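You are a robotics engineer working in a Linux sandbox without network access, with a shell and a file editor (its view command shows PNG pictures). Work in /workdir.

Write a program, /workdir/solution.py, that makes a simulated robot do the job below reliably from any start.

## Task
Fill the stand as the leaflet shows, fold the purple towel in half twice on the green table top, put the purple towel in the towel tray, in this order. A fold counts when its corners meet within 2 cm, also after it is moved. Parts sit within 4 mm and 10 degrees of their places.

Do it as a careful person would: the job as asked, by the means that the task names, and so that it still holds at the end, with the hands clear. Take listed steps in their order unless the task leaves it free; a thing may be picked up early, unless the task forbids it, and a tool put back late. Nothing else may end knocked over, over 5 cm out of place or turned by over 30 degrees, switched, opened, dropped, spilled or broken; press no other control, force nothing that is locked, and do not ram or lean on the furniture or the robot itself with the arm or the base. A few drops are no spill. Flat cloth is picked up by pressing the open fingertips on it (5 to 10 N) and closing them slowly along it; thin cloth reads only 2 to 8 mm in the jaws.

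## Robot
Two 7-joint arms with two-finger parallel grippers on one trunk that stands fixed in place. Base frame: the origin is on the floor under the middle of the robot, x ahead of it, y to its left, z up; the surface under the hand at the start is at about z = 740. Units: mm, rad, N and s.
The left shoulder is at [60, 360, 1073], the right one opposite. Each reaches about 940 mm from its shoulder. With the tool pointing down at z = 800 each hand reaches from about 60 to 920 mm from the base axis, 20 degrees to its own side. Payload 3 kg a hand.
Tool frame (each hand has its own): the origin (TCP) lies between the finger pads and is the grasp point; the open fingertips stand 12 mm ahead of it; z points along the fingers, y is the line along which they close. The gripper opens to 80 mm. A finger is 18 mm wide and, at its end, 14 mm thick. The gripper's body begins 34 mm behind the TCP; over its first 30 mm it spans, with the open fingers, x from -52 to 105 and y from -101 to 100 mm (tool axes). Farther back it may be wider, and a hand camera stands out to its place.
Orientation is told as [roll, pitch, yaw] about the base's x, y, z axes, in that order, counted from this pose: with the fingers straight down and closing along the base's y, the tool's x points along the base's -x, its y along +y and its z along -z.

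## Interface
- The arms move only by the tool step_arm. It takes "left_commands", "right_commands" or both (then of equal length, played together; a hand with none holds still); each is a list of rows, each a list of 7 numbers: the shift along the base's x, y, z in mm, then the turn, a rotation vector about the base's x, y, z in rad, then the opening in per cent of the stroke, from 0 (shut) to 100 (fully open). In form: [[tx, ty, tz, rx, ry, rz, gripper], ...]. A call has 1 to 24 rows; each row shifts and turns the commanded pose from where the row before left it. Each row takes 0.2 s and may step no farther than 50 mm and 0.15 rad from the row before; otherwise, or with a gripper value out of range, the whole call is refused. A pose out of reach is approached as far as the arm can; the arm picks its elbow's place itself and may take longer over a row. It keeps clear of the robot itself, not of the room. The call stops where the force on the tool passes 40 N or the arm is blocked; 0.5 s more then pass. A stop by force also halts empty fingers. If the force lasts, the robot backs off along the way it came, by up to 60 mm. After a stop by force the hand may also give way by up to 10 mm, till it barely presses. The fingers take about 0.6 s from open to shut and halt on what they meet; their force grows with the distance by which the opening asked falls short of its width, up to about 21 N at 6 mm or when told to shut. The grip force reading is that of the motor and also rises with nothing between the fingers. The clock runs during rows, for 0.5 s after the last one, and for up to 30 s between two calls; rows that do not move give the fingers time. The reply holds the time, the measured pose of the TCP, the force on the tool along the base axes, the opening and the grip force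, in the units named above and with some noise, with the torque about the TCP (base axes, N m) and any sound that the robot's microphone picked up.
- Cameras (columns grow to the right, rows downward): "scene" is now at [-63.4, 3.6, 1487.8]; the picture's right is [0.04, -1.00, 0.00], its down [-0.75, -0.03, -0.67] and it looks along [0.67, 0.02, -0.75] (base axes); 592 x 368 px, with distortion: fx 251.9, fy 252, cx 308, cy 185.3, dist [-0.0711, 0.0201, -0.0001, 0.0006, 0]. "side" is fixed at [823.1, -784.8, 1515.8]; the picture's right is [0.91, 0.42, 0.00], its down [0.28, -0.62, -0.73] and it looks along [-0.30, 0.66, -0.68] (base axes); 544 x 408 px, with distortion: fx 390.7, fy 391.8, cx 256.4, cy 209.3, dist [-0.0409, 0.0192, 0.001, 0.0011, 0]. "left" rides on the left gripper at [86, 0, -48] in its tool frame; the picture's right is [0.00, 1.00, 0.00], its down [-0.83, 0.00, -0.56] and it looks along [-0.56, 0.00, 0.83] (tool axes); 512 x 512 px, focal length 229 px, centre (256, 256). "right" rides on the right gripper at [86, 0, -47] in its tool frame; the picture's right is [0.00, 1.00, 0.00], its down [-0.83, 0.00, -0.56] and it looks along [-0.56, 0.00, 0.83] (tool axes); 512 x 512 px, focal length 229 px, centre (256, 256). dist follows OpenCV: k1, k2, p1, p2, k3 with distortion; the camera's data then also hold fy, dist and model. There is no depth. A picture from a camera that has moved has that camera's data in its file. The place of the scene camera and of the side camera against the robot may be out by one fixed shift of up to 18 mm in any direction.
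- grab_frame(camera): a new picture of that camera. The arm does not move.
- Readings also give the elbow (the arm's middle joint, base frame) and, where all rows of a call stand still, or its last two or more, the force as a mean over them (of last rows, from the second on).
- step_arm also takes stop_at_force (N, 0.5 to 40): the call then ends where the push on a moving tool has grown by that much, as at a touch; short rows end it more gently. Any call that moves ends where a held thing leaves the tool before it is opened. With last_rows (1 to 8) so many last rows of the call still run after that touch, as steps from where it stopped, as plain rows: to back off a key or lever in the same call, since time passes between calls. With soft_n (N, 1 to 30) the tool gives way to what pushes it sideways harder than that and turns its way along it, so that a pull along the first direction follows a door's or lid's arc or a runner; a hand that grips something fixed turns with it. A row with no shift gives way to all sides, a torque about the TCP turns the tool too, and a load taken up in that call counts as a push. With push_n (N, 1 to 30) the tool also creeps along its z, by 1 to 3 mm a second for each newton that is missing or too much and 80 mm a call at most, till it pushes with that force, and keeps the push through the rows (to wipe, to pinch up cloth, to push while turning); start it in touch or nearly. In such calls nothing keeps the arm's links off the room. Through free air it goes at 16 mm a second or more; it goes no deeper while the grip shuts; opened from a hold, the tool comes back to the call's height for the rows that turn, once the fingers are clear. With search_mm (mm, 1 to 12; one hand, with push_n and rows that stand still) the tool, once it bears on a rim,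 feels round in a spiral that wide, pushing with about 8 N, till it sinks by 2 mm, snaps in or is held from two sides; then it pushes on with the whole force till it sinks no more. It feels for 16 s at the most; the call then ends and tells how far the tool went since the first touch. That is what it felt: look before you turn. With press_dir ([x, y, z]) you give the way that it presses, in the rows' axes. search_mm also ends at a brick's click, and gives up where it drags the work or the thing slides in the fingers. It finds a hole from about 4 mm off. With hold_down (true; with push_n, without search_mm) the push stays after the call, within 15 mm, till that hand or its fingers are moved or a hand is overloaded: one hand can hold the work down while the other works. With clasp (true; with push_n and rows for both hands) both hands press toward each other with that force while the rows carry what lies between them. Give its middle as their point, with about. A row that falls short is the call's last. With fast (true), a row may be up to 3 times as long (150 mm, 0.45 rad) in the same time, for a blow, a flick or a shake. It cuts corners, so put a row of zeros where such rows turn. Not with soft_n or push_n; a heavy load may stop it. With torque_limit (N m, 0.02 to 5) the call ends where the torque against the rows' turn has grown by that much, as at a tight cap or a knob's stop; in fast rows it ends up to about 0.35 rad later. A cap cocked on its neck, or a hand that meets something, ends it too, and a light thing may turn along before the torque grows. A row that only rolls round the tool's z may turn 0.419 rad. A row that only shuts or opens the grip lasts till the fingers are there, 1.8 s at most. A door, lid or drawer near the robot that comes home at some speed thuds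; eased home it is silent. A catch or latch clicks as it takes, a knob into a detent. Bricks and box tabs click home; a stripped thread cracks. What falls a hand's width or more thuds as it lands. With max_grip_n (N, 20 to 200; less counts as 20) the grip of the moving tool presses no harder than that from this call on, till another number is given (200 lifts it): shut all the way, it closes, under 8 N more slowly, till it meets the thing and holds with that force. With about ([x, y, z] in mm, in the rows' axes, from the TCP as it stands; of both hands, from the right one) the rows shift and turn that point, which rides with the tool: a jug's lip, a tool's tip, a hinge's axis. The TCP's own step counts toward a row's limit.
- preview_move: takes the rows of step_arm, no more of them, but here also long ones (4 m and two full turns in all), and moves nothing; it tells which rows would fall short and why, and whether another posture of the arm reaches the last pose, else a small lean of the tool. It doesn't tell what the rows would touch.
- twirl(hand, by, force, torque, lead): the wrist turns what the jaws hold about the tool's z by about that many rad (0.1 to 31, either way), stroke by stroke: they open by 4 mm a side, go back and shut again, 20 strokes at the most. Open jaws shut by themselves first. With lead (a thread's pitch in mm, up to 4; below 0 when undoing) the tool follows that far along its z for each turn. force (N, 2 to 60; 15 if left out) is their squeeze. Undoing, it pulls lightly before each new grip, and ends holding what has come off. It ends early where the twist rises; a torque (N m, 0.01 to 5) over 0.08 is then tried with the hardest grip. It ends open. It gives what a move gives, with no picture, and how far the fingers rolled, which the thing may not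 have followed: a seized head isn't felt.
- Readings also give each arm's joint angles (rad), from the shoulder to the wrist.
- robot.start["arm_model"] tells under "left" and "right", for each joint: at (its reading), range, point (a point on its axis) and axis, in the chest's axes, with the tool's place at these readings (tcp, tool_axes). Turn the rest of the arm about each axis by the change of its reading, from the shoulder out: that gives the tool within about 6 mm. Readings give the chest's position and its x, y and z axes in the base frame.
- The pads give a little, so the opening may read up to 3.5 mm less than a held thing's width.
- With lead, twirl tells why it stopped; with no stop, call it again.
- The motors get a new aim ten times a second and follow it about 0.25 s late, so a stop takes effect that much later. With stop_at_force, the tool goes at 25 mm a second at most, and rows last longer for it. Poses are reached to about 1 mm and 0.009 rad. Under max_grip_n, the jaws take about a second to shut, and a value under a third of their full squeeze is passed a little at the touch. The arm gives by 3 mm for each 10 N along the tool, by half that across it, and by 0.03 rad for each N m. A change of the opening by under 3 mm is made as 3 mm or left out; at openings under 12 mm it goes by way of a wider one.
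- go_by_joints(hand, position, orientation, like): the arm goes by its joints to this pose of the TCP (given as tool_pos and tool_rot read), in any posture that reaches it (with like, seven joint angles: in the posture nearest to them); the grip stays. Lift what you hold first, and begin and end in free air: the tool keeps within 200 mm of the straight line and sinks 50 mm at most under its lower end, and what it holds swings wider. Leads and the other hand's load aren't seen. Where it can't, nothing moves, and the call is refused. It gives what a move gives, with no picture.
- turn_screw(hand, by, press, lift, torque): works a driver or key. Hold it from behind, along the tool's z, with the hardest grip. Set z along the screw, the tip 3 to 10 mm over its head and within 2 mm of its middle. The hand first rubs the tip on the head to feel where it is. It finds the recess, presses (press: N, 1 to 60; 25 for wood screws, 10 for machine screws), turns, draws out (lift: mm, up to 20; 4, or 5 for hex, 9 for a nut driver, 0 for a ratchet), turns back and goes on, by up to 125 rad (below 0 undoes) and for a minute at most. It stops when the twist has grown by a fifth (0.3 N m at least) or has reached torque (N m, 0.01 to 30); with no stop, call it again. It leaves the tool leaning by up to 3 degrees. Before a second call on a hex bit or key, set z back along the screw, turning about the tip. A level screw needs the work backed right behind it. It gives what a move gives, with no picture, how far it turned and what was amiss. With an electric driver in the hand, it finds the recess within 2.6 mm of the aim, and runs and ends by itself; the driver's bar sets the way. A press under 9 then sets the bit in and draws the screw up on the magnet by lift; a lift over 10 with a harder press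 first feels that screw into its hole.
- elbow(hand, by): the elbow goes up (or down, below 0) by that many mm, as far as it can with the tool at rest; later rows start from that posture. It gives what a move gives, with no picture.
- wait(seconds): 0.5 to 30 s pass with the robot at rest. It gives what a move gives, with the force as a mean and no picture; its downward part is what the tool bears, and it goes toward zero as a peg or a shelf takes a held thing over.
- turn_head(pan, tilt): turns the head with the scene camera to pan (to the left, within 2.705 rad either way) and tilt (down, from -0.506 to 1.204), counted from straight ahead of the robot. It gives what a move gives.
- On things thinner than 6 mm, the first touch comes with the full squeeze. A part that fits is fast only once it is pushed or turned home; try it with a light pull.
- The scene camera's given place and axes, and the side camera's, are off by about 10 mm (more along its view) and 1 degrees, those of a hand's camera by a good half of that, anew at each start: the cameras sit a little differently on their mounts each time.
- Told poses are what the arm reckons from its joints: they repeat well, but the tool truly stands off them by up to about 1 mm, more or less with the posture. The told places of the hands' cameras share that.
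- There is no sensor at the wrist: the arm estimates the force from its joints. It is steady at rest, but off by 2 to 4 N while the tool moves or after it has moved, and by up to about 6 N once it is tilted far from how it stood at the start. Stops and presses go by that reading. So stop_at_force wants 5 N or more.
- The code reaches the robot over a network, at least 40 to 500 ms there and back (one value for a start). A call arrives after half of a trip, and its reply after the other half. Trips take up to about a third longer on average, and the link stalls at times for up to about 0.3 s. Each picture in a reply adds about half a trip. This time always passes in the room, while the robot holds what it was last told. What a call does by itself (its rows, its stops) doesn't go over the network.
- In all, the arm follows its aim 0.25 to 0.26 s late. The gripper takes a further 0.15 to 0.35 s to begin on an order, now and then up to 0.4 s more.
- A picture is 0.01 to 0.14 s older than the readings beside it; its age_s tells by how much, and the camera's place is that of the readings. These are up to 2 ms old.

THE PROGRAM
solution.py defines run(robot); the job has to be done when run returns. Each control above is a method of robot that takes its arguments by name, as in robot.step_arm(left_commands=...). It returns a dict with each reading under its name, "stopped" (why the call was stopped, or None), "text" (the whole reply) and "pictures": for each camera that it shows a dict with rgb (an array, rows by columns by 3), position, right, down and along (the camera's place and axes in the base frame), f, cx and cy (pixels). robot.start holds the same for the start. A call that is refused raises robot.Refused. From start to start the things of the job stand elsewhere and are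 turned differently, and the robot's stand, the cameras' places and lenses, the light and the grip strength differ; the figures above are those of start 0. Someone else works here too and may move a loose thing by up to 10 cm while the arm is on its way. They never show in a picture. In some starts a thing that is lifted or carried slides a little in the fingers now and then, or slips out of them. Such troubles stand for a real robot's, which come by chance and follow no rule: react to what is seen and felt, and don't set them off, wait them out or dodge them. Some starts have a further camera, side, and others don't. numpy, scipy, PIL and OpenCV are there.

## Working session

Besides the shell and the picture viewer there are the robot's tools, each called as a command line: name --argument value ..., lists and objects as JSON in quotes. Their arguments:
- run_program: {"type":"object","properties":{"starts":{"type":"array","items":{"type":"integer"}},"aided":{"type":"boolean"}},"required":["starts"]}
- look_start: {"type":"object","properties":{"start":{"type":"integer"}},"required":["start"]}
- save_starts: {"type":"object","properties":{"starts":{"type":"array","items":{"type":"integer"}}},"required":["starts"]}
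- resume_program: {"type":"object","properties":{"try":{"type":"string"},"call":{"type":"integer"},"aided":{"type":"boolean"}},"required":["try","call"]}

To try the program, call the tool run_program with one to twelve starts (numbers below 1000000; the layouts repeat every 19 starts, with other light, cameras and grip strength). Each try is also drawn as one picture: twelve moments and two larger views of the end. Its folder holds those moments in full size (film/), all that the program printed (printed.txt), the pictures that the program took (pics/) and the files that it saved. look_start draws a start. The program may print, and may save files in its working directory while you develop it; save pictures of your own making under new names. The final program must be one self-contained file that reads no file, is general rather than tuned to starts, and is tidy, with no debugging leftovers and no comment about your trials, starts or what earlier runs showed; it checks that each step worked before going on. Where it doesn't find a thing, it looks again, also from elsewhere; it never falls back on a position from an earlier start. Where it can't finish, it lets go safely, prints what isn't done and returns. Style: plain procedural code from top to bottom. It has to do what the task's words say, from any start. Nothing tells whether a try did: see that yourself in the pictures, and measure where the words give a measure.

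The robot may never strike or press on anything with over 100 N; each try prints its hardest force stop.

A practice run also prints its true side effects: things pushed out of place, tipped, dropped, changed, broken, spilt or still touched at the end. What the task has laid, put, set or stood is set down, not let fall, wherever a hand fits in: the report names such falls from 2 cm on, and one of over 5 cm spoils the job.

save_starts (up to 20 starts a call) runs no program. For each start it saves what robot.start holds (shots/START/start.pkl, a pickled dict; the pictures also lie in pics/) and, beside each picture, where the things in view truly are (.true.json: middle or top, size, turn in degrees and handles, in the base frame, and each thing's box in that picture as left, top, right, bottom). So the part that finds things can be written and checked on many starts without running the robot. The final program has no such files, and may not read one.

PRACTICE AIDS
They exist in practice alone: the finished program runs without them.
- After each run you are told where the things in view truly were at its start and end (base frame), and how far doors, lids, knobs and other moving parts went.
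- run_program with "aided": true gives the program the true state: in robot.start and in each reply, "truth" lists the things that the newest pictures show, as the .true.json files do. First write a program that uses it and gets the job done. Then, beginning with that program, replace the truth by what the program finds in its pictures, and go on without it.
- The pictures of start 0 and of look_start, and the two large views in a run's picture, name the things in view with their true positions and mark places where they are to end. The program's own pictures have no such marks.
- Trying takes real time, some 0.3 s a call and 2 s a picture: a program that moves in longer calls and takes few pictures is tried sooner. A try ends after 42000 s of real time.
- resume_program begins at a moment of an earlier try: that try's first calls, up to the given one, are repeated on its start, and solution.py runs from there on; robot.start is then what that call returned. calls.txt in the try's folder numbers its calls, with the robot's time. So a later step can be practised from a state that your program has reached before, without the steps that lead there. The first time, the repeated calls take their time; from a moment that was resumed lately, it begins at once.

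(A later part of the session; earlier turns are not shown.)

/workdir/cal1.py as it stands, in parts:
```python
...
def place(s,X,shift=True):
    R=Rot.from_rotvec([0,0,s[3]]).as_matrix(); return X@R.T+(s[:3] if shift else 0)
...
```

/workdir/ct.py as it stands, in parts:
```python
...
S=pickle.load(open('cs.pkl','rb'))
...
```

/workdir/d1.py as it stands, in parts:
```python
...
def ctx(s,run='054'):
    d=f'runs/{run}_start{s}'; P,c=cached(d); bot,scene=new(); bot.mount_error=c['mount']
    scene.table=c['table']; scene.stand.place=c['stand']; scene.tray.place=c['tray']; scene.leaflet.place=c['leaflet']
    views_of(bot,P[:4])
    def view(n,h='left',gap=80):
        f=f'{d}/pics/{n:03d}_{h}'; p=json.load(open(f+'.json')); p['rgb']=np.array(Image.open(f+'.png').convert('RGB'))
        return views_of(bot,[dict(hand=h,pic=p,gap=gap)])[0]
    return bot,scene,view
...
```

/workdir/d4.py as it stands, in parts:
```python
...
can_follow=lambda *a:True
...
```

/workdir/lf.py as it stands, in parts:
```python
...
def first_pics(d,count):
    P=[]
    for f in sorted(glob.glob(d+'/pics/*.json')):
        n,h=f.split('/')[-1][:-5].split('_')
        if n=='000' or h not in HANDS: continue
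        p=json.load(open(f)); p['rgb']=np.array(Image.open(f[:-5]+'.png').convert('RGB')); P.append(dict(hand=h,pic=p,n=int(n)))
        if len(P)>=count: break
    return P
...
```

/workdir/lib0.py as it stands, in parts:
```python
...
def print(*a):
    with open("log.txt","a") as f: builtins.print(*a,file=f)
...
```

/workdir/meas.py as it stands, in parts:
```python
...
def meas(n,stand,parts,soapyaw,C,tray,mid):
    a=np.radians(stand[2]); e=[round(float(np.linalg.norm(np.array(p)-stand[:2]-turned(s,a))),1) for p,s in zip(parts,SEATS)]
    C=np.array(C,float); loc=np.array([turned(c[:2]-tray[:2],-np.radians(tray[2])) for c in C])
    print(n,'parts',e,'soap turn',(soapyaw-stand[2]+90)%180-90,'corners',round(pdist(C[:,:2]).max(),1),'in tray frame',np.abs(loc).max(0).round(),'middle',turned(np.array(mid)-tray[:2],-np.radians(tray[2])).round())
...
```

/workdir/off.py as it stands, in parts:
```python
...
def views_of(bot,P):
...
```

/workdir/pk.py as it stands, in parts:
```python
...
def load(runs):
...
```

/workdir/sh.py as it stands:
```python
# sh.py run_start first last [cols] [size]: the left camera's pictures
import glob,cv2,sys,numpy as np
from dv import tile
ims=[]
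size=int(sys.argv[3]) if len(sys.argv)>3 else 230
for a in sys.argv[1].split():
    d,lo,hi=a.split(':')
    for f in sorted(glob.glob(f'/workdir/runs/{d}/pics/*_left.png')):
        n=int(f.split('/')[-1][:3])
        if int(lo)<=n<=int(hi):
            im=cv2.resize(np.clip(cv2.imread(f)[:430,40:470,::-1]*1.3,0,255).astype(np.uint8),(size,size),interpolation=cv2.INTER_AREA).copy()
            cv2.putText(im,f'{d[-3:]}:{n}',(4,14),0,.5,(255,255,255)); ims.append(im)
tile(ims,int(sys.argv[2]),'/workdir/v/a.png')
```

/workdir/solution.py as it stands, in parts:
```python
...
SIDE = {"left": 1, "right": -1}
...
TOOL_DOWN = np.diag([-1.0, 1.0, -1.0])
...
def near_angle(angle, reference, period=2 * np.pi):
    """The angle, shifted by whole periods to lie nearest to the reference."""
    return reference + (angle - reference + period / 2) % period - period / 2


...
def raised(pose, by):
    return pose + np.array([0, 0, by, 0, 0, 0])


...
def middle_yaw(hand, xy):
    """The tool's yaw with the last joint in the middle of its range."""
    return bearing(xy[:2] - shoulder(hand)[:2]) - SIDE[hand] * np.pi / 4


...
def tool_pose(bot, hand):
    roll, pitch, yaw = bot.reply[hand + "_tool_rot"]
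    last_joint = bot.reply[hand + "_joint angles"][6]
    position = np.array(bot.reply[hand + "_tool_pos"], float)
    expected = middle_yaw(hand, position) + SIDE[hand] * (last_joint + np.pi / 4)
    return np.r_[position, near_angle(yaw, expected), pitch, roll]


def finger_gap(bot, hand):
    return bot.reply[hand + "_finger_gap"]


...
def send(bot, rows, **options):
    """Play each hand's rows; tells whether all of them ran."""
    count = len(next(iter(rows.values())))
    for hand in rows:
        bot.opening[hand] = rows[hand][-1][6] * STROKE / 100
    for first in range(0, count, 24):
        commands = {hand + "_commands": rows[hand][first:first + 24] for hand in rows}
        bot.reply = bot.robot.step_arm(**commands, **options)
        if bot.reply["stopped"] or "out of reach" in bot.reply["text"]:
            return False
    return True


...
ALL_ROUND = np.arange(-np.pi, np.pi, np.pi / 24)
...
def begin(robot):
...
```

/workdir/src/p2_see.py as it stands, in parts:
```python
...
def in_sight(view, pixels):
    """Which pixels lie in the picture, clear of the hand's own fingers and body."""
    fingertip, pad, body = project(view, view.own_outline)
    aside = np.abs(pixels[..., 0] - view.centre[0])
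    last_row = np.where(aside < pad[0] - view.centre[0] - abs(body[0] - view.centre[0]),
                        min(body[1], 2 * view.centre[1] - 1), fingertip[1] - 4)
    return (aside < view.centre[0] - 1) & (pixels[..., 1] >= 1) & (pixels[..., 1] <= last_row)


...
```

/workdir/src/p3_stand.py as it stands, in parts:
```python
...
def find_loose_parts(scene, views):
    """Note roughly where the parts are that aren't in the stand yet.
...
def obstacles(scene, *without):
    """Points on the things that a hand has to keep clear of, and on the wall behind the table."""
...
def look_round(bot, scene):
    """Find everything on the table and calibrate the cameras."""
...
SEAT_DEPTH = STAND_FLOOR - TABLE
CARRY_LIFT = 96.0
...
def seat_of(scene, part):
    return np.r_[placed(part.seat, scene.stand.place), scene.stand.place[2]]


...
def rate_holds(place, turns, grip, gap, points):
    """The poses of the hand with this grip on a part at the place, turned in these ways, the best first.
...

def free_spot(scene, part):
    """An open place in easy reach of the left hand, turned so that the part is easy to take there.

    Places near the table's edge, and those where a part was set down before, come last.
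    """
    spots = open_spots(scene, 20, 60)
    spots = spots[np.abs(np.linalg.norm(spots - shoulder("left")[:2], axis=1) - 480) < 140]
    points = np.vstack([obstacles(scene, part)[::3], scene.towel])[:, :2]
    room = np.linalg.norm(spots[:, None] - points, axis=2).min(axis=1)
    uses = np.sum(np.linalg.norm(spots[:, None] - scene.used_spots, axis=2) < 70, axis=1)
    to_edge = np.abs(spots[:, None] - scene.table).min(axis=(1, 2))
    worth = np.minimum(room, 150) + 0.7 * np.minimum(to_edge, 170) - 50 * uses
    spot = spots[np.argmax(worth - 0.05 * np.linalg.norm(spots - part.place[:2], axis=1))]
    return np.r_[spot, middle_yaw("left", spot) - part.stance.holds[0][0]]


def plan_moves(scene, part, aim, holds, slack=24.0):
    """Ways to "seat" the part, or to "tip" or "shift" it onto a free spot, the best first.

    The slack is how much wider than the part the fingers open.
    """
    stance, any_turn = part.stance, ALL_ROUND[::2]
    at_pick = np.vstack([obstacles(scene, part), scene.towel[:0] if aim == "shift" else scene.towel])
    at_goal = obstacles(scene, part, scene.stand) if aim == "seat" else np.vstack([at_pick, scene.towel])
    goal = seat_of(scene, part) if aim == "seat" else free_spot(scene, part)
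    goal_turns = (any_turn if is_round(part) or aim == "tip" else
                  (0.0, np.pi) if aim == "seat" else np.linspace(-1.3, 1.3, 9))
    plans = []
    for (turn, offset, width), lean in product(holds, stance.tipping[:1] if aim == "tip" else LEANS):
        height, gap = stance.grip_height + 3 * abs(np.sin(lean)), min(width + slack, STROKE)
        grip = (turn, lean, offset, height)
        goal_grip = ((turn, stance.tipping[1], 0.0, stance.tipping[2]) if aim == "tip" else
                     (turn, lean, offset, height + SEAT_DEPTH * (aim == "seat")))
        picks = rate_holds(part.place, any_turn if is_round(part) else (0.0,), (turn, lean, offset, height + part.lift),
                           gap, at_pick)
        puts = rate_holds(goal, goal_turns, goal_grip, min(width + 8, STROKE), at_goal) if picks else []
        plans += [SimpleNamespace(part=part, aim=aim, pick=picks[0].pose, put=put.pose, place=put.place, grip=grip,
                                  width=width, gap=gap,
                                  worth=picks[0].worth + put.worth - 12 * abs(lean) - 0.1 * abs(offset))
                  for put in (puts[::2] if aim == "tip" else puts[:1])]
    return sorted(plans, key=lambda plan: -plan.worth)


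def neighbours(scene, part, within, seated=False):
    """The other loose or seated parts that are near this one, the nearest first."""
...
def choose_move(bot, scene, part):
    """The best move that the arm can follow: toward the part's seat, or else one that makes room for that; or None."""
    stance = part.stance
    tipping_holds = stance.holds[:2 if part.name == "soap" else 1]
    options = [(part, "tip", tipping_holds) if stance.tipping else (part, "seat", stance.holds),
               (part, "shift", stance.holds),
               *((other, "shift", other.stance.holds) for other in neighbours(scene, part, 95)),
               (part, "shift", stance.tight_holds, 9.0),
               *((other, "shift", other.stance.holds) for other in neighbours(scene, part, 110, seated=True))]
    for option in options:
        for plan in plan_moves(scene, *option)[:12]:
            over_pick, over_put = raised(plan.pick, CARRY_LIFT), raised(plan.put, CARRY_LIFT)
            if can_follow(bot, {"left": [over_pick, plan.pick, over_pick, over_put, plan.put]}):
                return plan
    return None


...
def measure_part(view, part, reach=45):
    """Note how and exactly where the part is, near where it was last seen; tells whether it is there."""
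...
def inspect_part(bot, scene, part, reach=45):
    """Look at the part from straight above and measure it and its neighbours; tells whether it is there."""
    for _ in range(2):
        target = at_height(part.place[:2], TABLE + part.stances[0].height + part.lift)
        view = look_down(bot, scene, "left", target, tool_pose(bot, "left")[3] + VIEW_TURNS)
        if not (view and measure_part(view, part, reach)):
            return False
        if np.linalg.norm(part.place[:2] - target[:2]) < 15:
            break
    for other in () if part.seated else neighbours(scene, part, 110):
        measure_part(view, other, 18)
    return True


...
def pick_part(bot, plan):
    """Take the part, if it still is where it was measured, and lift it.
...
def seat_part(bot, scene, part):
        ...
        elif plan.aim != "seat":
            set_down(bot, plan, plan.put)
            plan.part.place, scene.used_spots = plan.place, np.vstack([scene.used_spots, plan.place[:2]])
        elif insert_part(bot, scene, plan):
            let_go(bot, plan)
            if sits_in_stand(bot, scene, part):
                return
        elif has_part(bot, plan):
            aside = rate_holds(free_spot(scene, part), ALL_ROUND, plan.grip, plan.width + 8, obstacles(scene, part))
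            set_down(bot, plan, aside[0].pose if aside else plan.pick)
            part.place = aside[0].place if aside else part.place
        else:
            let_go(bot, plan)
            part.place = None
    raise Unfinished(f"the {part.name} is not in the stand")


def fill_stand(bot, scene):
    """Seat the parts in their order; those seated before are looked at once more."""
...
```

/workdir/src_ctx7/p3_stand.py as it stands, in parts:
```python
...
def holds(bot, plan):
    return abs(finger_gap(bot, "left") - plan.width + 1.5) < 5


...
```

```bash
cd /workdir && python3 - <<'E'
def sub(f,a,b):
    s=open(f).read(); assert s.count(a)==1,(f,a,s.count(a)); open(f,'w').write(s.replace(a,b))
P='src/p3_stand.py'
sub(P,'''def free_spot(scene, part):
    """An open place in easy reach of the left hand, turned so that the part is easy to take there.
''','''def free_spots(scene, part):
    """Open places in easy reach of the left hand, the best first, turned so that the part is easy to take there.
''')
sub(P,'''    spot = spots[np.argmax(worth - 0.05 * np.linalg.norm(spots - part.place[:2], axis=1))]
    return np.r_[spot, middle_yaw("left", spot) - part.stance.holds[0][0]]
''','''    for _ in range(4):
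        spot = spots[np.argmax(worth - 0.05 * np.linalg.norm(spots - part.place[:2], axis=1))]
        yield np.r_[spot, middle_yaw("left", spot) - part.stance.holds[0][0]]
        worth -= 200 * (np.linalg.norm(spots - spot, axis=1) < 70)
''')
sub(P,'''def plan_moves(scene, part, aim, holds, slack=24.0):
    """Ways to "seat" the part, or to "tip" or "shift" it onto a free spot, the best first.
''','''def plan_moves(scene, part, aim, goal, holds, slack=24.0):
    """Ways to "seat" the part at the goal, or to "tip" or "shift" it onto that, the best first.
''')
sub(P,'''    goal = seat_of(scene, part) if aim == "seat" else free_spot(scene, part)
''','')
sub(P,'''    for option in options:
        for plan in plan_moves(scene, *option)[:12]:
            over_pick, over_put = raised(plan.pick, CARRY_LIFT), raised(plan.put, CARRY_LIFT)
            if can_follow(bot, {"left": [over_pick, plan.pick, over_pick, over_put, plan.put]}):
                return plan
''','''    for moved, aim, *gripping in options:
        for goal in [seat_of(scene, moved)] if aim == "seat" else free_spots(scene, moved):
            for plan in plan_moves(scene, moved, aim, goal, *gripping)[:12]:
                over_pick, over_put = raised(plan.pick, CARRY_LIFT), raised(plan.put, CARRY_LIFT)
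                if can_follow(bot, {"left": [over_pick, plan.pick, over_pick, over_put, plan.put]}):
                    return plan
''')
sub(P,'''            aside = rate_holds(free_spot(scene, part), ALL_ROUND, plan.grip, plan.width + 8, obstacles(scene, part))
''','''            spot = next(free_spots(scene, part))
            aside = rate_holds(spot, ALL_ROUND, plan.grip, plan.width + 8, obstacles(scene, part))
''')
sub(P,'neighbours(scene, part, 110, seated=True)','neighbours(scene, part, 130, seated=True)')
E
./build.sh; grep -n "free_spot(" solution.py; awk 'length>120' solution.py
cat > d5.py <<'E'
# replay a try's recorded pictures through solution.py with a kinematic stand-in
import sys,glob,json,pickle,numpy as np
from PIL import Image
import solution as S
from scipy.spatial.transform import Rotation as Rn
class Out(Exception): pass
class Fake:
    Refused=type('Refused',(Exception,),{})
    def __init__(s,d):
        s.start=dict(pickle.load(open('shots/0/start.pkl','rb'))); s.r=dict(s.start); s.yaw={h:0. for h in S.HANDS}; s.width=0; s.off=[]
        s.P={h:sorted(glob.glob(f'{d}/pics/*_{h}.json'))[1:] for h in S.HANDS}
    def step_arm(s,**k):
        r=dict(s.r)
        for h in S.HANDS:
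            for row in k.get(h+'_commands') or []:
                assert np.linalg.norm(row[:3])<=50 and np.linalg.norm(row[3:6])<=.15 and 0<=row[6]<=100,row
                r[h+'_tool_pos']=list(np.array(r[h+'_tool_pos'])+row[:3]); r[h+'_tool_rot']=list((Rn.from_rotvec(row[3:6])*Rn.from_euler('xyz',r[h+'_tool_rot'])).as_euler('xyz'))
                s.yaw[h]=S.near_angle(r[h+'_tool_rot'][2],s.yaw[h]); r[h+'_finger_gap']=row[6]*.8 or s.width-1.5
            j=list(r[h+'_joint angles']); j[6]=S.SIDE[h]*(s.yaw[h]-S.middle_yaw(h,np.array(r[h+'_tool_pos'])))-np.pi/4; r[h+'_joint angles']=j
        r['stopped']=None; r['text']=''; s.r=r; return r
    def preview_move(s,**k): return dict(text='ok')
    def grab_frame(s,camera):
        f=s.P[camera].pop(0); p=json.load(open(f)); p['rgb']=np.array(Image.open(f[:-5]+'.png').convert('RGB'))
        s.off.append(round(np.linalg.norm(np.array(p['position'])-s.r[camera+'_tool_pos']-Rn.from_euler('xyz',s.r[camera+'_tool_rot']).as_matrix()@S.TOOL_DOWN@S.CAMERA_IN_TOOL))); s.last=f[-14:]
        return dict(pictures={camera:p})
pick=S.pick_part
def logged(bot,plan):
    bot.robot.width=plan.width; ok=pick(bot,plan); print('  ',plan.part.name,plan.aim,ok,bot.robot.last,flush=True)
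    if ok and plan.part.name=='soap' and '241' in d: raise Out
    return ok
S.pick_part=logged
for d in sys.argv[1:]:
    print(d); R=Fake('runs/'+d); bot,scene=S.begin(R)
    try: S.look_round(bot,scene); S.fill_stand(bot,scene); print('  stand filled',[p.seated for p in scene.parts])
    except Out: print('  soap taken')
    except (S.Unfinished,IndexError) as e: print('  ended',repr(e))
    print('  camera off the recorded place',R.off)
E
export OMP_NUM_THREADS=1; (timeout 150 python3 d4.py src > /tmp/n.txt 2>&1 & timeout 150 python3 d5.py 054_start235 053_start228 053_start232 054_start241 > /tmp/r.txt 2>&1; wait); cat /tmp/n.txt /tmp/r.txt
```

```text
1889 solution.py
src 6 X [('beaker', 'shift'), ('shampoo', 'shift')]
src 11 4 [('shampoo', 'shift'), ('bath foam', 'shift'), ('bath foam', 'shift'), ('bath foam', 'tip'), ('bath foam', 'seat')]
src lying [1, 2, 1, 2, 1, 2, 1, 1, 2, 2, 4, 1, 1, 1, 2, 6, 1, 1, 2, 1, 1, 1, 1, 1, 1, 1, 1, 3, 1, 2, 1, 1, 1, 2, 1, 1, 1, 1]
src upright ['00000', '00000', '00000', '00000', '00000', '00000', '00000', '00000', '00000']
054_start235
   beaker seat True /037_left.json
   shampoo seat True /059_left.json
   bath foam seat True /080_left.json
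   lotion seat True /103_left.json
   soap seat True /123_left.json
  stand filled [True, True, True, True, True]
  camera off the recorded place [1, 1, 1, 1, 2, 2, 1, 1, 0, 1, 1, 1, 1, 1, 1, 1, 1, 2, 1, 1, 1, 1, 1, 1, 1, 1, 1, 1, 1, 1, 1, 0, 1, 1, 2, 2]
053_start228
   beaker seat True /037_left.json
   shampoo seat True /059_left.json
   bath foam seat True /082_left.json
   lotion seat True /101_left.json
   soap seat True /123_left.json
  stand filled [True, True, True, True, True]
  camera off the recorded place [1, 1, 2, 1, 2, 2, 1, 1, 0, 1, 1, 1, 2, 1, 1, 1, 0, 2, 2, 1, 1, 1, 1, 1, 1, 1, 0, 1, 1, 1, 2, 1, 1, 2, 1, 1]
053_start232
   beaker seat True /038_left.json
   shampoo seat True /064_left.json
   bath foam seat True /088_left.json
   lotion seat True /109_left.json
   soap seat True /130_left.json
  stand filled [True, True, True, True, True]
  camera off the recorded place [1, 1, 1, 1, 2, 1, 1, 0, 1, 1, 0, 2, 1, 1, 1, 2, 1, 1, 1, 0, 2, 1, 1, 0, 1, 1, 2, 1, 1, 1, 1, 1, 1, 1, 2, 1]
054_start241
   beaker seat True /036_left.json
   beaker seat False /066_left.json
  ended IndexError('pop from empty list')
  camera off the recorded place [2, 1, 1, 1, 2, 1, 1, 1, 1, 1, 1, 1, 1, 1, 1, 0, 1, 2, 285, 408, 216, 1, 259, 1, 100, 235, 215, 266]
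```

```bash
cd /workdir && python3 - <<'E'
from meas import *
A=np.array
meas(235,A([486,325,-177]),[(489,262),(528,334),(484,332),(442,329),(483,390)],4,[[371,-404],[354,-405],[355,-409],[364,-403]],A([498,-409,-69]),(485,-397))
meas(236,A([643,337,160]),[(622,277),(685,330),(645,343),(604,358),(664,399)],160,[[695,-498],[690,-493],[681,-501],[698,-496]],A([556,-452,-82]),(571,-462))
meas(237,A([543,373,14]),[(525,434),(503,355),(543,366),(586,378),(559,309)],14,[[766,-361],[753,-352],[752,-360],[761,-369]],A([636,-410,-95]),(636,-391))
meas(240,A([561,299,-79]),[(625,311),(547,340),(555,298),(563,256),(497,287)],-79,[[675,-509],[685,-515],[688,-513],[670,-516]],A([561,-456,-88]),(563,-470))
meas(252,A([643,361,-130]),[(692,321),(666,398),(639,366),(610,332),(595,405)],-129,[[795,-398],[807,-395],[804,-394],[794,-397]],A([668,-394,-63]),(675,-402))
for n,C in ((235,[[371,-404,747],[354,-405,753],[355,-409,758],[364,-403,765]]),(236,[[695,-498,756],[690,-493,763],[681,-501,747],[698,-496,747]]),(237,[[766,-361,752],[753,-352,747],[752,-360,764],[761,-369,758]]),(240,[[675,-509,747],[685,-515,753],[688,-513,759],[670,-516,766]]),(252,[[795,-398,747],[807,-395,752],[804,-394,759],[794,-397,766]])): print(n,'3-D',pdist(A(C,float)).max().round(1))
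for s in (235,236,237,240,252):
    L=[l.split() for l in open(f'/workdir/runs/054_start{s}/calls.txt')]
    print(s,[float(l[1]) for l in L if l[3]=='preview_move'])
E
```

```text
235 parts [0.5, 0.7, 1.7, 0.8, 0.5] soap turn 1 corners 17.0 in tray frame [ 55. 134.] middle [-16.  -8.]
236 parts [0.8, 1.7, 0.2, 0.8, 1.5] soap turn 0 corners 17.7 in tray frame [ 66. 134.] middle [12. 13.]
237 parts [2.7, 1.3, 1.7, 1.0, 0.7] soap turn 0 corners 18.8 in tray frame [ 68. 125.] middle [-19.  -2.]
240 parts [1.7, 0.6, 0.5, 0.5, 0.5] soap turn 0 corners 18.2 in tray frame [ 64. 125.] middle [14.  2.]
252 parts [0.9, 0.4, 1.3, 0.4, 2.9] soap turn 1 corners 13.2 in tray frame [ 64. 123.] middle [10.  3.]
235 3-D 20.0
236 3-D 20.0
237 3-D 21.8
240 3-D 20.9
252 3-D 19.2
235 [45.0, 73.1, 98.4, 125.6, 150.7, 335.9, 414.4]
236 [53.1, 88.4, 117.4, 150.3, 181.2, 586.1, 891.4, 992.0]
237 [47.6, 77.6, 106.2, 134.8, 164.2, 360.4, 449.9, 602.5, 696.1]
240 [52.5, 63.5, 94.2, 112.3, 144.2, 173.6, 203.0, 220.3, 412.8, 512.7]
252 [42.4, 73.2, 97.5, 121.8, 148.3, 453.1, 541.0, 895.5, 988.8]
```

```bash
cd /workdir && python3 - <<'E'
def sub(f,a,b):
    s=open(f).read(); assert s.count(a)==1,(f,a,s.count(a)); open(f,'w').write(s.replace(a,b))
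P='src/p3_stand.py'
sub(P,'''               *((other, "shift", other.stance.holds) for other in neighbours(scene, part, 130, seated=True))]
''','''               *((other, "shift", other.stance.holds) for seated in (False, True)
                 for other in neighbours(scene, part, 130, seated))]
''')
sub(P,'neighbours(scene, part, 110):','neighbours(scene, part, 130):')
E
./build.sh; awk 'length>120' solution.py
cat > d6.py <<'E'
from d1 import *
G=pick_part.__globals__; keep=dict(G)
bot,scene,view=ctx(241); part=scene.parts[4]; part.place=np.array([356.,124,0])
class Down(Exception): pass
def descend(*a,**k): raise Down
for a,b in ((140,143),(145,149)):
    measure_part(view(a),part); v=view(b); G.update(travel=lambda *a,**k:True,look=lambda *a:v,move=descend)
    try: print('241',b,'refused' if not pick_part(bot,SimpleNamespace(part=part,pick=np.zeros(6),gap=80)) else '')
    except Down: print('241',b,'goes down to the soap')
G.update(keep)
# order of the steps when a seated neighbour has to make room
bot,scene,view=ctx(239); find_loose_parts(scene,views_of(bot,first_pics('runs/054_start239',4)))
for p in scene.parts[:2]: p.seated,p.lift=True,SEAT_DEPTH; p.place=seat_of(scene,p)
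part=scene.parts[2]; part.place=np.array([575.,427,0]); measure_part(view(317),part)
def pick(bot,plan): print('  ',plan.part.name,plan.aim); plan.part.lift,plan.part.seated=0.,False; return True
def down(bot,plan,pose):
    if plan.aim=='tip': plan.part.stance=plan.part.stances[0]
def sits(bot,scene,p): p.seated,p.lift,p.place=True,SEAT_DEPTH,seat_of(scene,p); return True
G.update(locate_part=lambda *a:None,can_follow=lambda *a:True,pick_part=pick,set_down=down,insert_part=lambda *a:True,let_go=lambda *a:None,sits_in_stand=sits,park=lambda *a:None)
fill_stand(bot,scene); print('239',[p.seated for p in scene.parts])
E
export OMP_NUM_THREADS=1; (timeout 150 python3 d4.py src > /tmp/n.txt 2>&1 & (timeout 100 python3 d5.py 054_start235 053_start228 053_start232 054_start237 054_start252 | grep -v seat.True; timeout 60 python3 d6.py) > /tmp/r.txt 2>&1; wait); cat /tmp/n.txt /tmp/r.txt; python3 sh.py "054_start240:30:110 054_start239:78:100 054_start234:56:67" 10 170
```

```text
1890 solution.py
src 6 3 [('lotion', 'shift'), ('bath foam', 'shift'), ('bath foam', 'tip'), ('bath foam', 'seat')]
src 11 4 [('shampoo', 'shift'), ('bath foam', 'shift'), ('bath foam', 'shift'), ('bath foam', 'tip'), ('bath foam', 'seat')]
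src lying [1, 2, 1, 2, 1, 2, 1, 1, 2, 2, 4, 1, 1, 1, 2, 6, 1, 1, 2, 1, 1, 1, 1, 1, 1, 1, 1, 3, 1, 2, 1, 1, 1, 2, 1, 1, 1, 1]
src upright ['00000', '00000', '00000', '00000', '00000', '00000', '00000', '00000', '00000']
054_start235
  stand filled [True, True, True, True, True]
  camera off the recorded place [1, 1, 1, 1, 2, 2, 1, 1, 0, 1, 1, 1, 1, 1, 1, 1, 1, 2, 1, 1, 1, 1, 1, 1, 1, 1, 1, 1, 1, 1, 1, 0, 1, 1, 2, 2]
053_start228
  stand filled [True, True, True, True, True]
  camera off the recorded place [1, 1, 2, 1, 2, 2, 1, 1, 0, 1, 1, 1, 2, 1, 1, 1, 0, 2, 2, 1, 1, 1, 1, 1, 1, 1, 0, 1, 1, 1, 2, 1, 1, 2, 1, 1]
053_start232
  stand filled [True, True, True, True, True]
  camera off the recorded place [1, 1, 1, 1, 2, 1, 1, 0, 1, 1, 0, 2, 1, 1, 1, 2, 1, 1, 1, 0, 2, 1, 1, 0, 1, 1, 2, 1, 1, 1, 1, 1, 1, 1, 2, 1]
054_start237
   shampoo seat False /067_left.json
   lotion shift False /097_left.json
  ended IndexError('index 513 is out of bounds for axis 0 with size 512')
  camera off the recorded place [1, 1, 1, 1, 2, 1, 1, 0, 1, 1, 2, 1, 1, 1, 2, 1, 0, 1, 1, 1, 26, 106, 270, 239, 278, 272, 338, 42, 115, 217, 80, 310, 243, 305, 40]
054_start252
  stand filled [True, True, True, True, True]
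  camera off the recorded place [1, 1, 1, 1, 2, 2, 2, 1, 1, 1, 1, 1, 1, 1, 1, 1, 1, 2, 1, 1, 0, 2, 2, 1, 1, 1, 1, 1, 1, 11, 1, 0, 2, 1, 2, 1]
241 143 refused
241 149 goes down to the soap
   shampoo shift
   bath foam shift
   bath foam shift
   bath foam shift
   bath foam tip
   shampoo seat
   bath foam seat
   lotion seat
   soap shift
   soap seat
239 [True, True, True, True, True]
```

View /workdir/v/a.png

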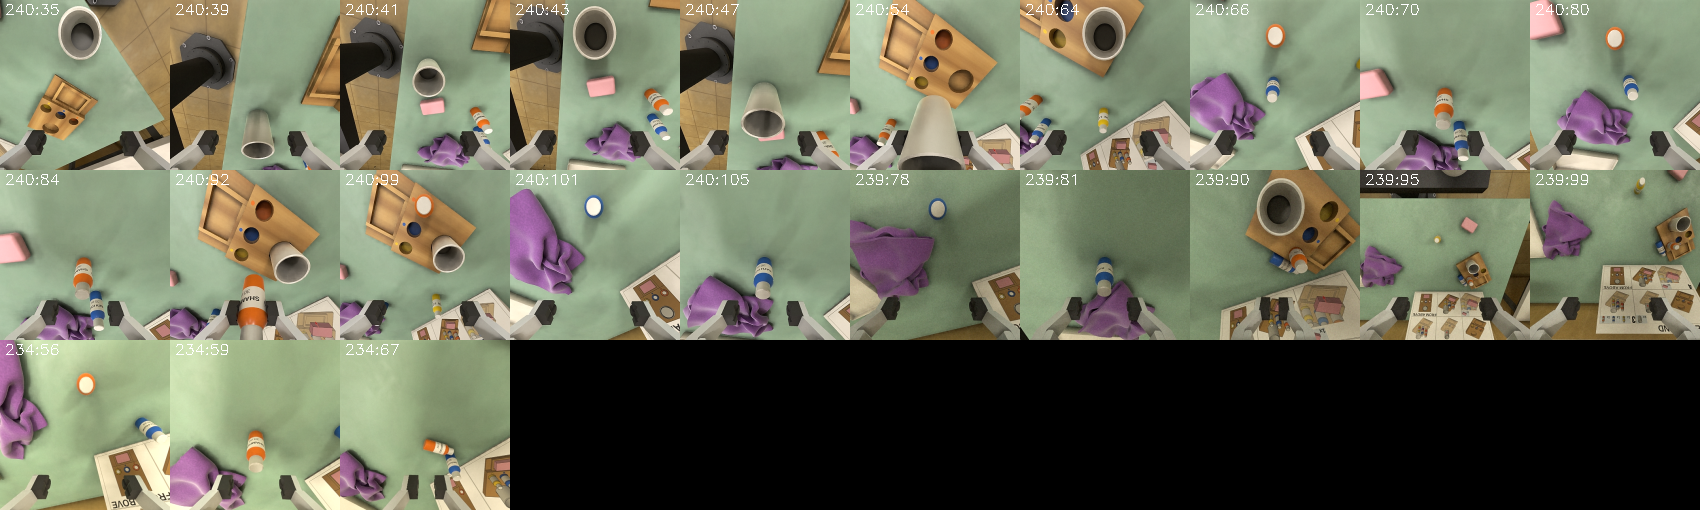

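```bash
cd /workdir && python3 - <<'E'
def sub(f,a,b):
    s=open(f).read(); assert s.count(a)==1,(f,a,s.count(a)); open(f,'w').write(s.replace(a,b))
sub('src/p2_see.py','''    last_row = np.where(aside < pad[0] - view.centre[0] - abs(body[0] - view.centre[0]),
                        min(body[1], 2 * view.centre[1] - 1), fingertip[1] - 4)
''','''    between_fingers = aside < pad[0] - view.centre[0] - abs(body[0] - view.centre[0])
    last_row = np.minimum(np.where(between_fingers, body[1], fingertip[1] - 4), 2 * view.centre[1] - 1)
''')
E
./build.sh; sed -i "s/print('  ',plan.part.name,plan.aim,ok,bot.robot.last,flush=True)/print('  ',plan.part.name,plan.aim,ok,bot.robot.last,plan.pick.round(2),[p.place[:2].round().tolist() for p in scene.parts if p.place is not None],flush=True)/" d5.py; sed 's/import solution as S/import solution_v2 as S/' d5.py > d5o.py
export OMP_NUM_THREADS=1; (timeout 100 python3 d5o.py 054_start237 > /tmp/o.txt 2>&1 & timeout 100 python3 d5.py 054_start237 > /tmp/n.txt 2>&1; wait); echo OLD; head -4 /tmp/o.txt; tail -2 /tmp/o.txt; echo NEW; head -4 /tmp/n.txt; tail -2 /tmp/n.txt
L="054_start236 053_start225 053_start226 053_start227"; (timeout 100 python3 d5o.py $L | grep -v seat.True > /tmp/o.txt 2>&1 & timeout 100 python3 d5.py $L | grep -v seat.True > /tmp/n.txt 2>&1; wait); echo OLD; cut -c1-170 /tmp/o.txt; echo NEW; cut -c1-170 /tmp/n.txt
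```

```text
1890 solution.py
OLD
054_start237
   beaker seat True /038_left.json [458.42 104.21 796.    -1.32   0.     0.  ] [[458.0, 104.0], [352.0, 169.0], [408.0, 236.0], [400.0, 336.0], [557.0, 103.0]]
   shampoo seat True /058_left.json [350.77 169.91 790.    -1.59   0.     0.  ] [[525.0, 434.0], [351.0, 170.0], [408.0, 234.0], [400.0, 336.0], [557.0, 103.0]]
   bath foam seat True /081_left.json [408.64 234.08 790.    -1.04   0.     0.  ] [[526.0, 434.0], [502.0, 355.0], [409.0, 234.0], [400.0, 336.0], [557.0, 103.0]]
  stand filled [True, True, True, True, True]
  camera off the recorded place [1, 1, 1, 1, 2, 1, 1, 0, 1, 1, 2, 1, 1, 1, 2, 1, 0, 1, 1, 1, 1, 1, 1, 1, 1, 1, 1, 1, 1, 1, 1, 1, 1, 1, 2, 1]
NEW
054_start237
   beaker seat True /038_left.json [458.42 104.21 796.    -1.32   0.     0.  ] [[458.0, 104.0], [330.0, 185.0], [408.0, 236.0], [400.0, 336.0], [557.0, 103.0]]
   shampoo seat False /067_left.json [351.43 169.23 790.    -1.46   0.     0.  ] [[525.0, 434.0], [351.0, 169.0], [409.0, 234.0], [400.0, 336.0], [557.0, 103.0]]
   lotion shift False /097_left.json [400.   334.   790.    -0.79   0.     0.  ] [[525.0, 434.0], [480.0, 339.0], [407.0, 237.0], [400.0, 334.0], [540.0, 99.0]]
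  ended IndexError('pop from empty list')
  camera off the recorded place [1, 1, 1, 1, 2, 1, 1, 0, 1, 1, 2, 1, 1, 1, 2, 1, 0, 1, 1, 1, 26, 106, 270, 239, 278, 272, 338, 42, 115, 217, 80, 310, 243, 305, 40, 46, 279, 558, 364, 301, 60, 309, 302, 392, 177, 296, 275, 364, 357, 379, 324, 385, 147, 79, 198, 305, 403, 364, 395, 573, 77, 61, 51, 0, 7]
OLD
054_start236
  stand filled [True, True, True, True, True]
  camera off the recorded place [1, 2, 2, 0, 1, 2, 1, 1, 1, 1, 1, 1, 2, 1, 2, 1, 1, 2, 1, 1, 1, 1, 2, 1, 1, 1, 1, 1, 1, 1, 1, 1, 2, 2, 2, 1]
053_start225
  stand filled [True, True, True, True, True]
  camera off the recorded place [1, 1, 2, 1, 1, 3, 1, 1, 1, 1, 1, 1, 1, 1, 2, 1, 1, 1, 2, 2, 1, 8, 1, 1, 1, 5, 0, 1, 3, 2, 1, 2, 2, 1, 2, 2]
053_start226
  stand filled [True, True, True, True, True]
  camera off the recorded place [1, 1, 0, 1, 3, 2, 1, 0, 1, 1, 2, 2, 1, 2, 1, 0, 1, 2, 1, 0, 1, 1, 2, 1, 1, 0, 2, 1, 1, 1, 2, 1, 1, 2, 1, 0]
053_start227
  stand filled [True, True, True, True, True]
  camera off the recorded place [1, 1, 1, 0, 3, 2, 1, 2, 1, 1, 1, 2, 1, 1, 1, 1, 1, 10, 2, 1, 1, 11, 1, 0, 1, 2, 1, 1, 1, 2, 1, 1, 0, 1, 2, 1]
NEW
054_start236
  stand filled [True, True, True, True, True]
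  camera off the recorded place [1, 2, 2, 0, 1, 2, 1, 1, 1, 1, 1, 1, 2, 1, 2, 1, 1, 2, 1, 1, 1, 1, 2, 1, 1, 1, 1, 1, 1, 1, 1, 1, 2, 2, 2, 1]
053_start225
  stand filled [True, True, True, True, True]
  camera off the recorded place [1, 1, 2, 1, 1, 3, 1, 1, 1, 1, 1, 1, 1, 1, 2, 1, 1, 1, 2, 2, 1, 8, 1, 1, 1, 5, 0, 1, 3, 2, 1, 2, 12, 1, 2, 2]
053_start226
  stand filled [True, True, True, True, True]
  camera off the recorded place [1, 1, 0, 1, 3, 2, 1, 0, 1, 1, 2, 2, 1, 2, 1, 0, 1, 2, 1, 0, 1, 1, 2, 1, 1, 0, 2, 1, 1, 1, 2, 1, 1, 2, 1, 0]
053_start227
  stand filled [True, True, True, True, True]
  camera off the recorded place [1, 1, 1, 0, 3, 2, 1, 2, 1, 1, 1, 2, 1, 1, 1, 1, 1, 10, 2, 1, 1, 11, 1, 0, 1, 2, 1, 1, 1, 2, 1, 1, 0, 1, 2, 1]
```

```bash
cd /workdir && sed -i 's/neighbours(scene, part, 130):/neighbours(scene, part, 110):/; s/neighbours(scene, part, 130, seated)/neighbours(scene, part, 110, seated)/' src/p3_stand.py && ./build.sh && cp solution.py solution_v3.py; awk 'length>120' solution.py
export OMP_NUM_THREADS=1; ( (timeout 150 python3 d5.py 054_start235 054_start236 054_start237 054_start252 053_start225 053_start226 053_start227 053_start228 053_start232 | grep -v seat.True) > /tmp/r.txt 2>&1 & (timeout 90 python3 d4.py src; timeout 40 python3 d6.py | tr '\n' ';') > /tmp/n.txt 2>&1; wait); cut -c1-150 /tmp/r.txt; cat /tmp/n.txt; echo; python3 - <<'E'
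import ast,builtins,re,solution
src=open('/workdir/solution.py').read(); t=ast.parse(src)
bound={n.id for n in ast.walk(t) if isinstance(n,ast.Name) and isinstance(n.ctx,ast.Store)}|{a.arg for a in ast.walk(t) if isinstance(a,ast.arg)}|{n.name for n in ast.walk(t) if isinstance(n,(ast.FunctionDef,ast.ClassDef,ast.ExceptHandler))}|set(dir(solution))|set(dir(builtins))
print('undefined',{n.id for n in ast.walk(t) if isinstance(n,ast.Name)}-bound,'unused',[n for n in dir(solution) if not n.startswith('__') and len(re.findall(r'\b'+n+r'\b',src))<2],'files/truth',re.findall(r'open\(|truth|pickle',src))
E
sed -n '/^def seat_part/,/^def fill_stand/p' solution.py
```

```text
1890 solution.py
054_start235
  stand filled [True, True, True, True, True]
  camera off the recorded place [1, 1, 1, 1, 2, 2, 1, 1, 0, 1, 1, 1, 1, 1, 1, 1, 1, 2, 1, 1, 1, 1, 1, 1, 1, 1, 1, 1, 1, 1, 1, 0, 1, 1, 2, 2]
054_start236
  stand filled [True, True, True, True, True]
  camera off the recorded place [1, 2, 2, 0, 1, 2, 1, 1, 1, 1, 1, 1, 2, 1, 2, 1, 1, 2, 1, 1, 1, 1, 2, 1, 1, 1, 1, 1, 1, 1, 1, 1, 2, 2, 2, 1]
054_start237
  stand filled [True, True, True, True, True]
  camera off the recorded place [1, 1, 1, 1, 2, 1, 1, 0, 1, 1, 2, 1, 1, 1, 2, 1, 0, 1, 1, 1, 1, 1, 1, 1, 1, 1, 1, 1, 1, 1, 1, 1, 1, 1, 2, 1]
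054_start252
  stand filled [True, True, True, True, True]
  camera off the recorded place [1, 1, 1, 1, 2, 2, 2, 1, 1, 1, 1, 1, 1, 1, 1, 1, 1, 2, 1, 1, 0, 2, 2, 1, 1, 1, 1, 1, 1, 11, 1, 0, 2, 1, 2, 1]
053_start225
  stand filled [True, True, True, True, True]
  camera off the recorded place [1, 1, 2, 1, 1, 3, 1, 1, 1, 1, 1, 1, 1, 1, 2, 1, 1, 1, 2, 2, 1, 8, 1, 1, 1, 5, 0, 1, 3, 2, 1, 2, 2, 1, 2, 2]
053_start226
  stand filled [True, True, True, True, True]
  camera off the recorded place [1, 1, 0, 1, 3, 2, 1, 0, 1, 1, 2, 2, 1, 2, 1, 0, 1, 2, 1, 0, 1, 1, 2, 1, 1, 0, 2, 1, 1, 1, 2, 1, 1, 2, 1, 0]
053_start227
  stand filled [True, True, True, True, True]
  camera off the recorded place [1, 1, 1, 0, 3, 2, 1, 2, 1, 1, 1, 2, 1, 1, 1, 1, 1, 10, 2, 1, 1, 11, 1, 0, 1, 2, 1, 1, 1, 2, 1, 1, 0, 1, 2, 1]
053_start228
  stand filled [True, True, True, True, True]
  camera off the recorded place [1, 1, 2, 1, 2, 2, 1, 1, 0, 1, 1, 1, 2, 1, 1, 1, 0, 2, 2, 1, 1, 1, 1, 1, 1, 1, 0, 1, 1, 1, 2, 1, 1, 2, 1, 1]
053_start232
  stand filled [True, True, True, True, True]
  camera off the recorded place [1, 1, 1, 1, 2, 1, 1, 0, 1, 1, 0, 2, 1, 1, 1, 2, 1, 1, 1, 0, 2, 1, 1, 0, 1, 1, 2, 1, 1, 1, 1, 1, 1, 1, 2, 1]
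src 6 3 [('lotion', 'shift'), ('bath foam', 'shift'), ('bath foam', 'tip'), ('bath foam', 'seat')]
src 11 4 [('shampoo', 'shift'), ('bath foam', 'shift'), ('bath foam', 'shift'), ('bath foam', 'tip'), ('bath foam', 'seat')]
src lying [1, 2, 1, 2, 1, 2, 1, 1, 2, 2, 4, 1, 1, 1, 2, 6, 1, 1, 2, 1, 1, 1, 1, 1, 1, 1, 1, 3, 1, 2, 1, 1, 1, 2, 1, 1, 1, 1]
src upright ['00000', '00000', '00000', '00000', '00000', '00000', '00000', '00000', '00000']
241 143 refused;241 149 goes down to the soap;   shampoo shift;   bath foam shift;   bath foam shift;   bath foam shift;   bath foam tip;   shampoo seat;   bath foam seat;   lotion seat;   soap shift;   soap seat;239 [True, True, True, True, True];
undefined set() unused [] files/truth []
def seat_part(bot, scene, part):
    """Put one part in its place in the stand and see that it sits there.

    An earlier part that was taken out to make room goes back in first.
    """
    earlier = list(takewhile(lambda other: other is not part, scene.parts))
    for _ in range(20):
        locate_part(bot, scene, part)
        plan = choose_move(bot, scene, part)
        taken_out = [other for other in earlier if not other.seated]
        if not plan:
            part.place, part.dead_ends = None, np.vstack([part.dead_ends, part.place[:2]])
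        elif plan.aim == "seat" and taken_out:
            seat_part(bot, scene, taken_out[0])
        elif not pick_part(bot, plan):
            continue
        elif plan.aim != "seat":
            set_down(bot, plan, plan.put)
            plan.part.place, scene.used_spots = plan.place, np.vstack([scene.used_spots, plan.place[:2]])
        elif insert_part(bot, scene, plan):
            let_go(bot, plan)
            if sits_in_stand(bot, scene, part):
                return
        elif has_part(bot, plan):
            spot = next(free_spots(scene, part))
            aside = rate_holds(spot, ALL_ROUND, plan.grip, plan.width + 8, obstacles(scene, part))
            set_down(bot, plan, aside[0].pose if aside else plan.pick)
            part.place = aside[0].place if aside else part.place
        else:
            let_go(bot, plan)
            part.place = None
    raise Unfinished(f"the {part.name} is not in the stand")


def fill_stand(bot, scene):
```

```bash
cd /workdir && cmp solution.py solution_v3.py && echo same_as_v3 && wc -l solution.py && python3 -m py_compile solution.py && echo compiles && grep -nE "open\(|pickle|np\.load|imread|truth|imwrite" solution.py | head; ls -dt */ | head -20
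```

```text
same_as_v3
1890 solution.py
compiles
__pycache__/
src/
src_ctx16b/
runs/
src_ctx16a/
src_ctx15a/
src_ctx14a/
src_ctx13a/
v/
src_ctx12a/
src_ctx11a/
shots/
src_ctx10a/
src_ctx9a/
src_ctx7/
src_old/
pics/
start0/
```

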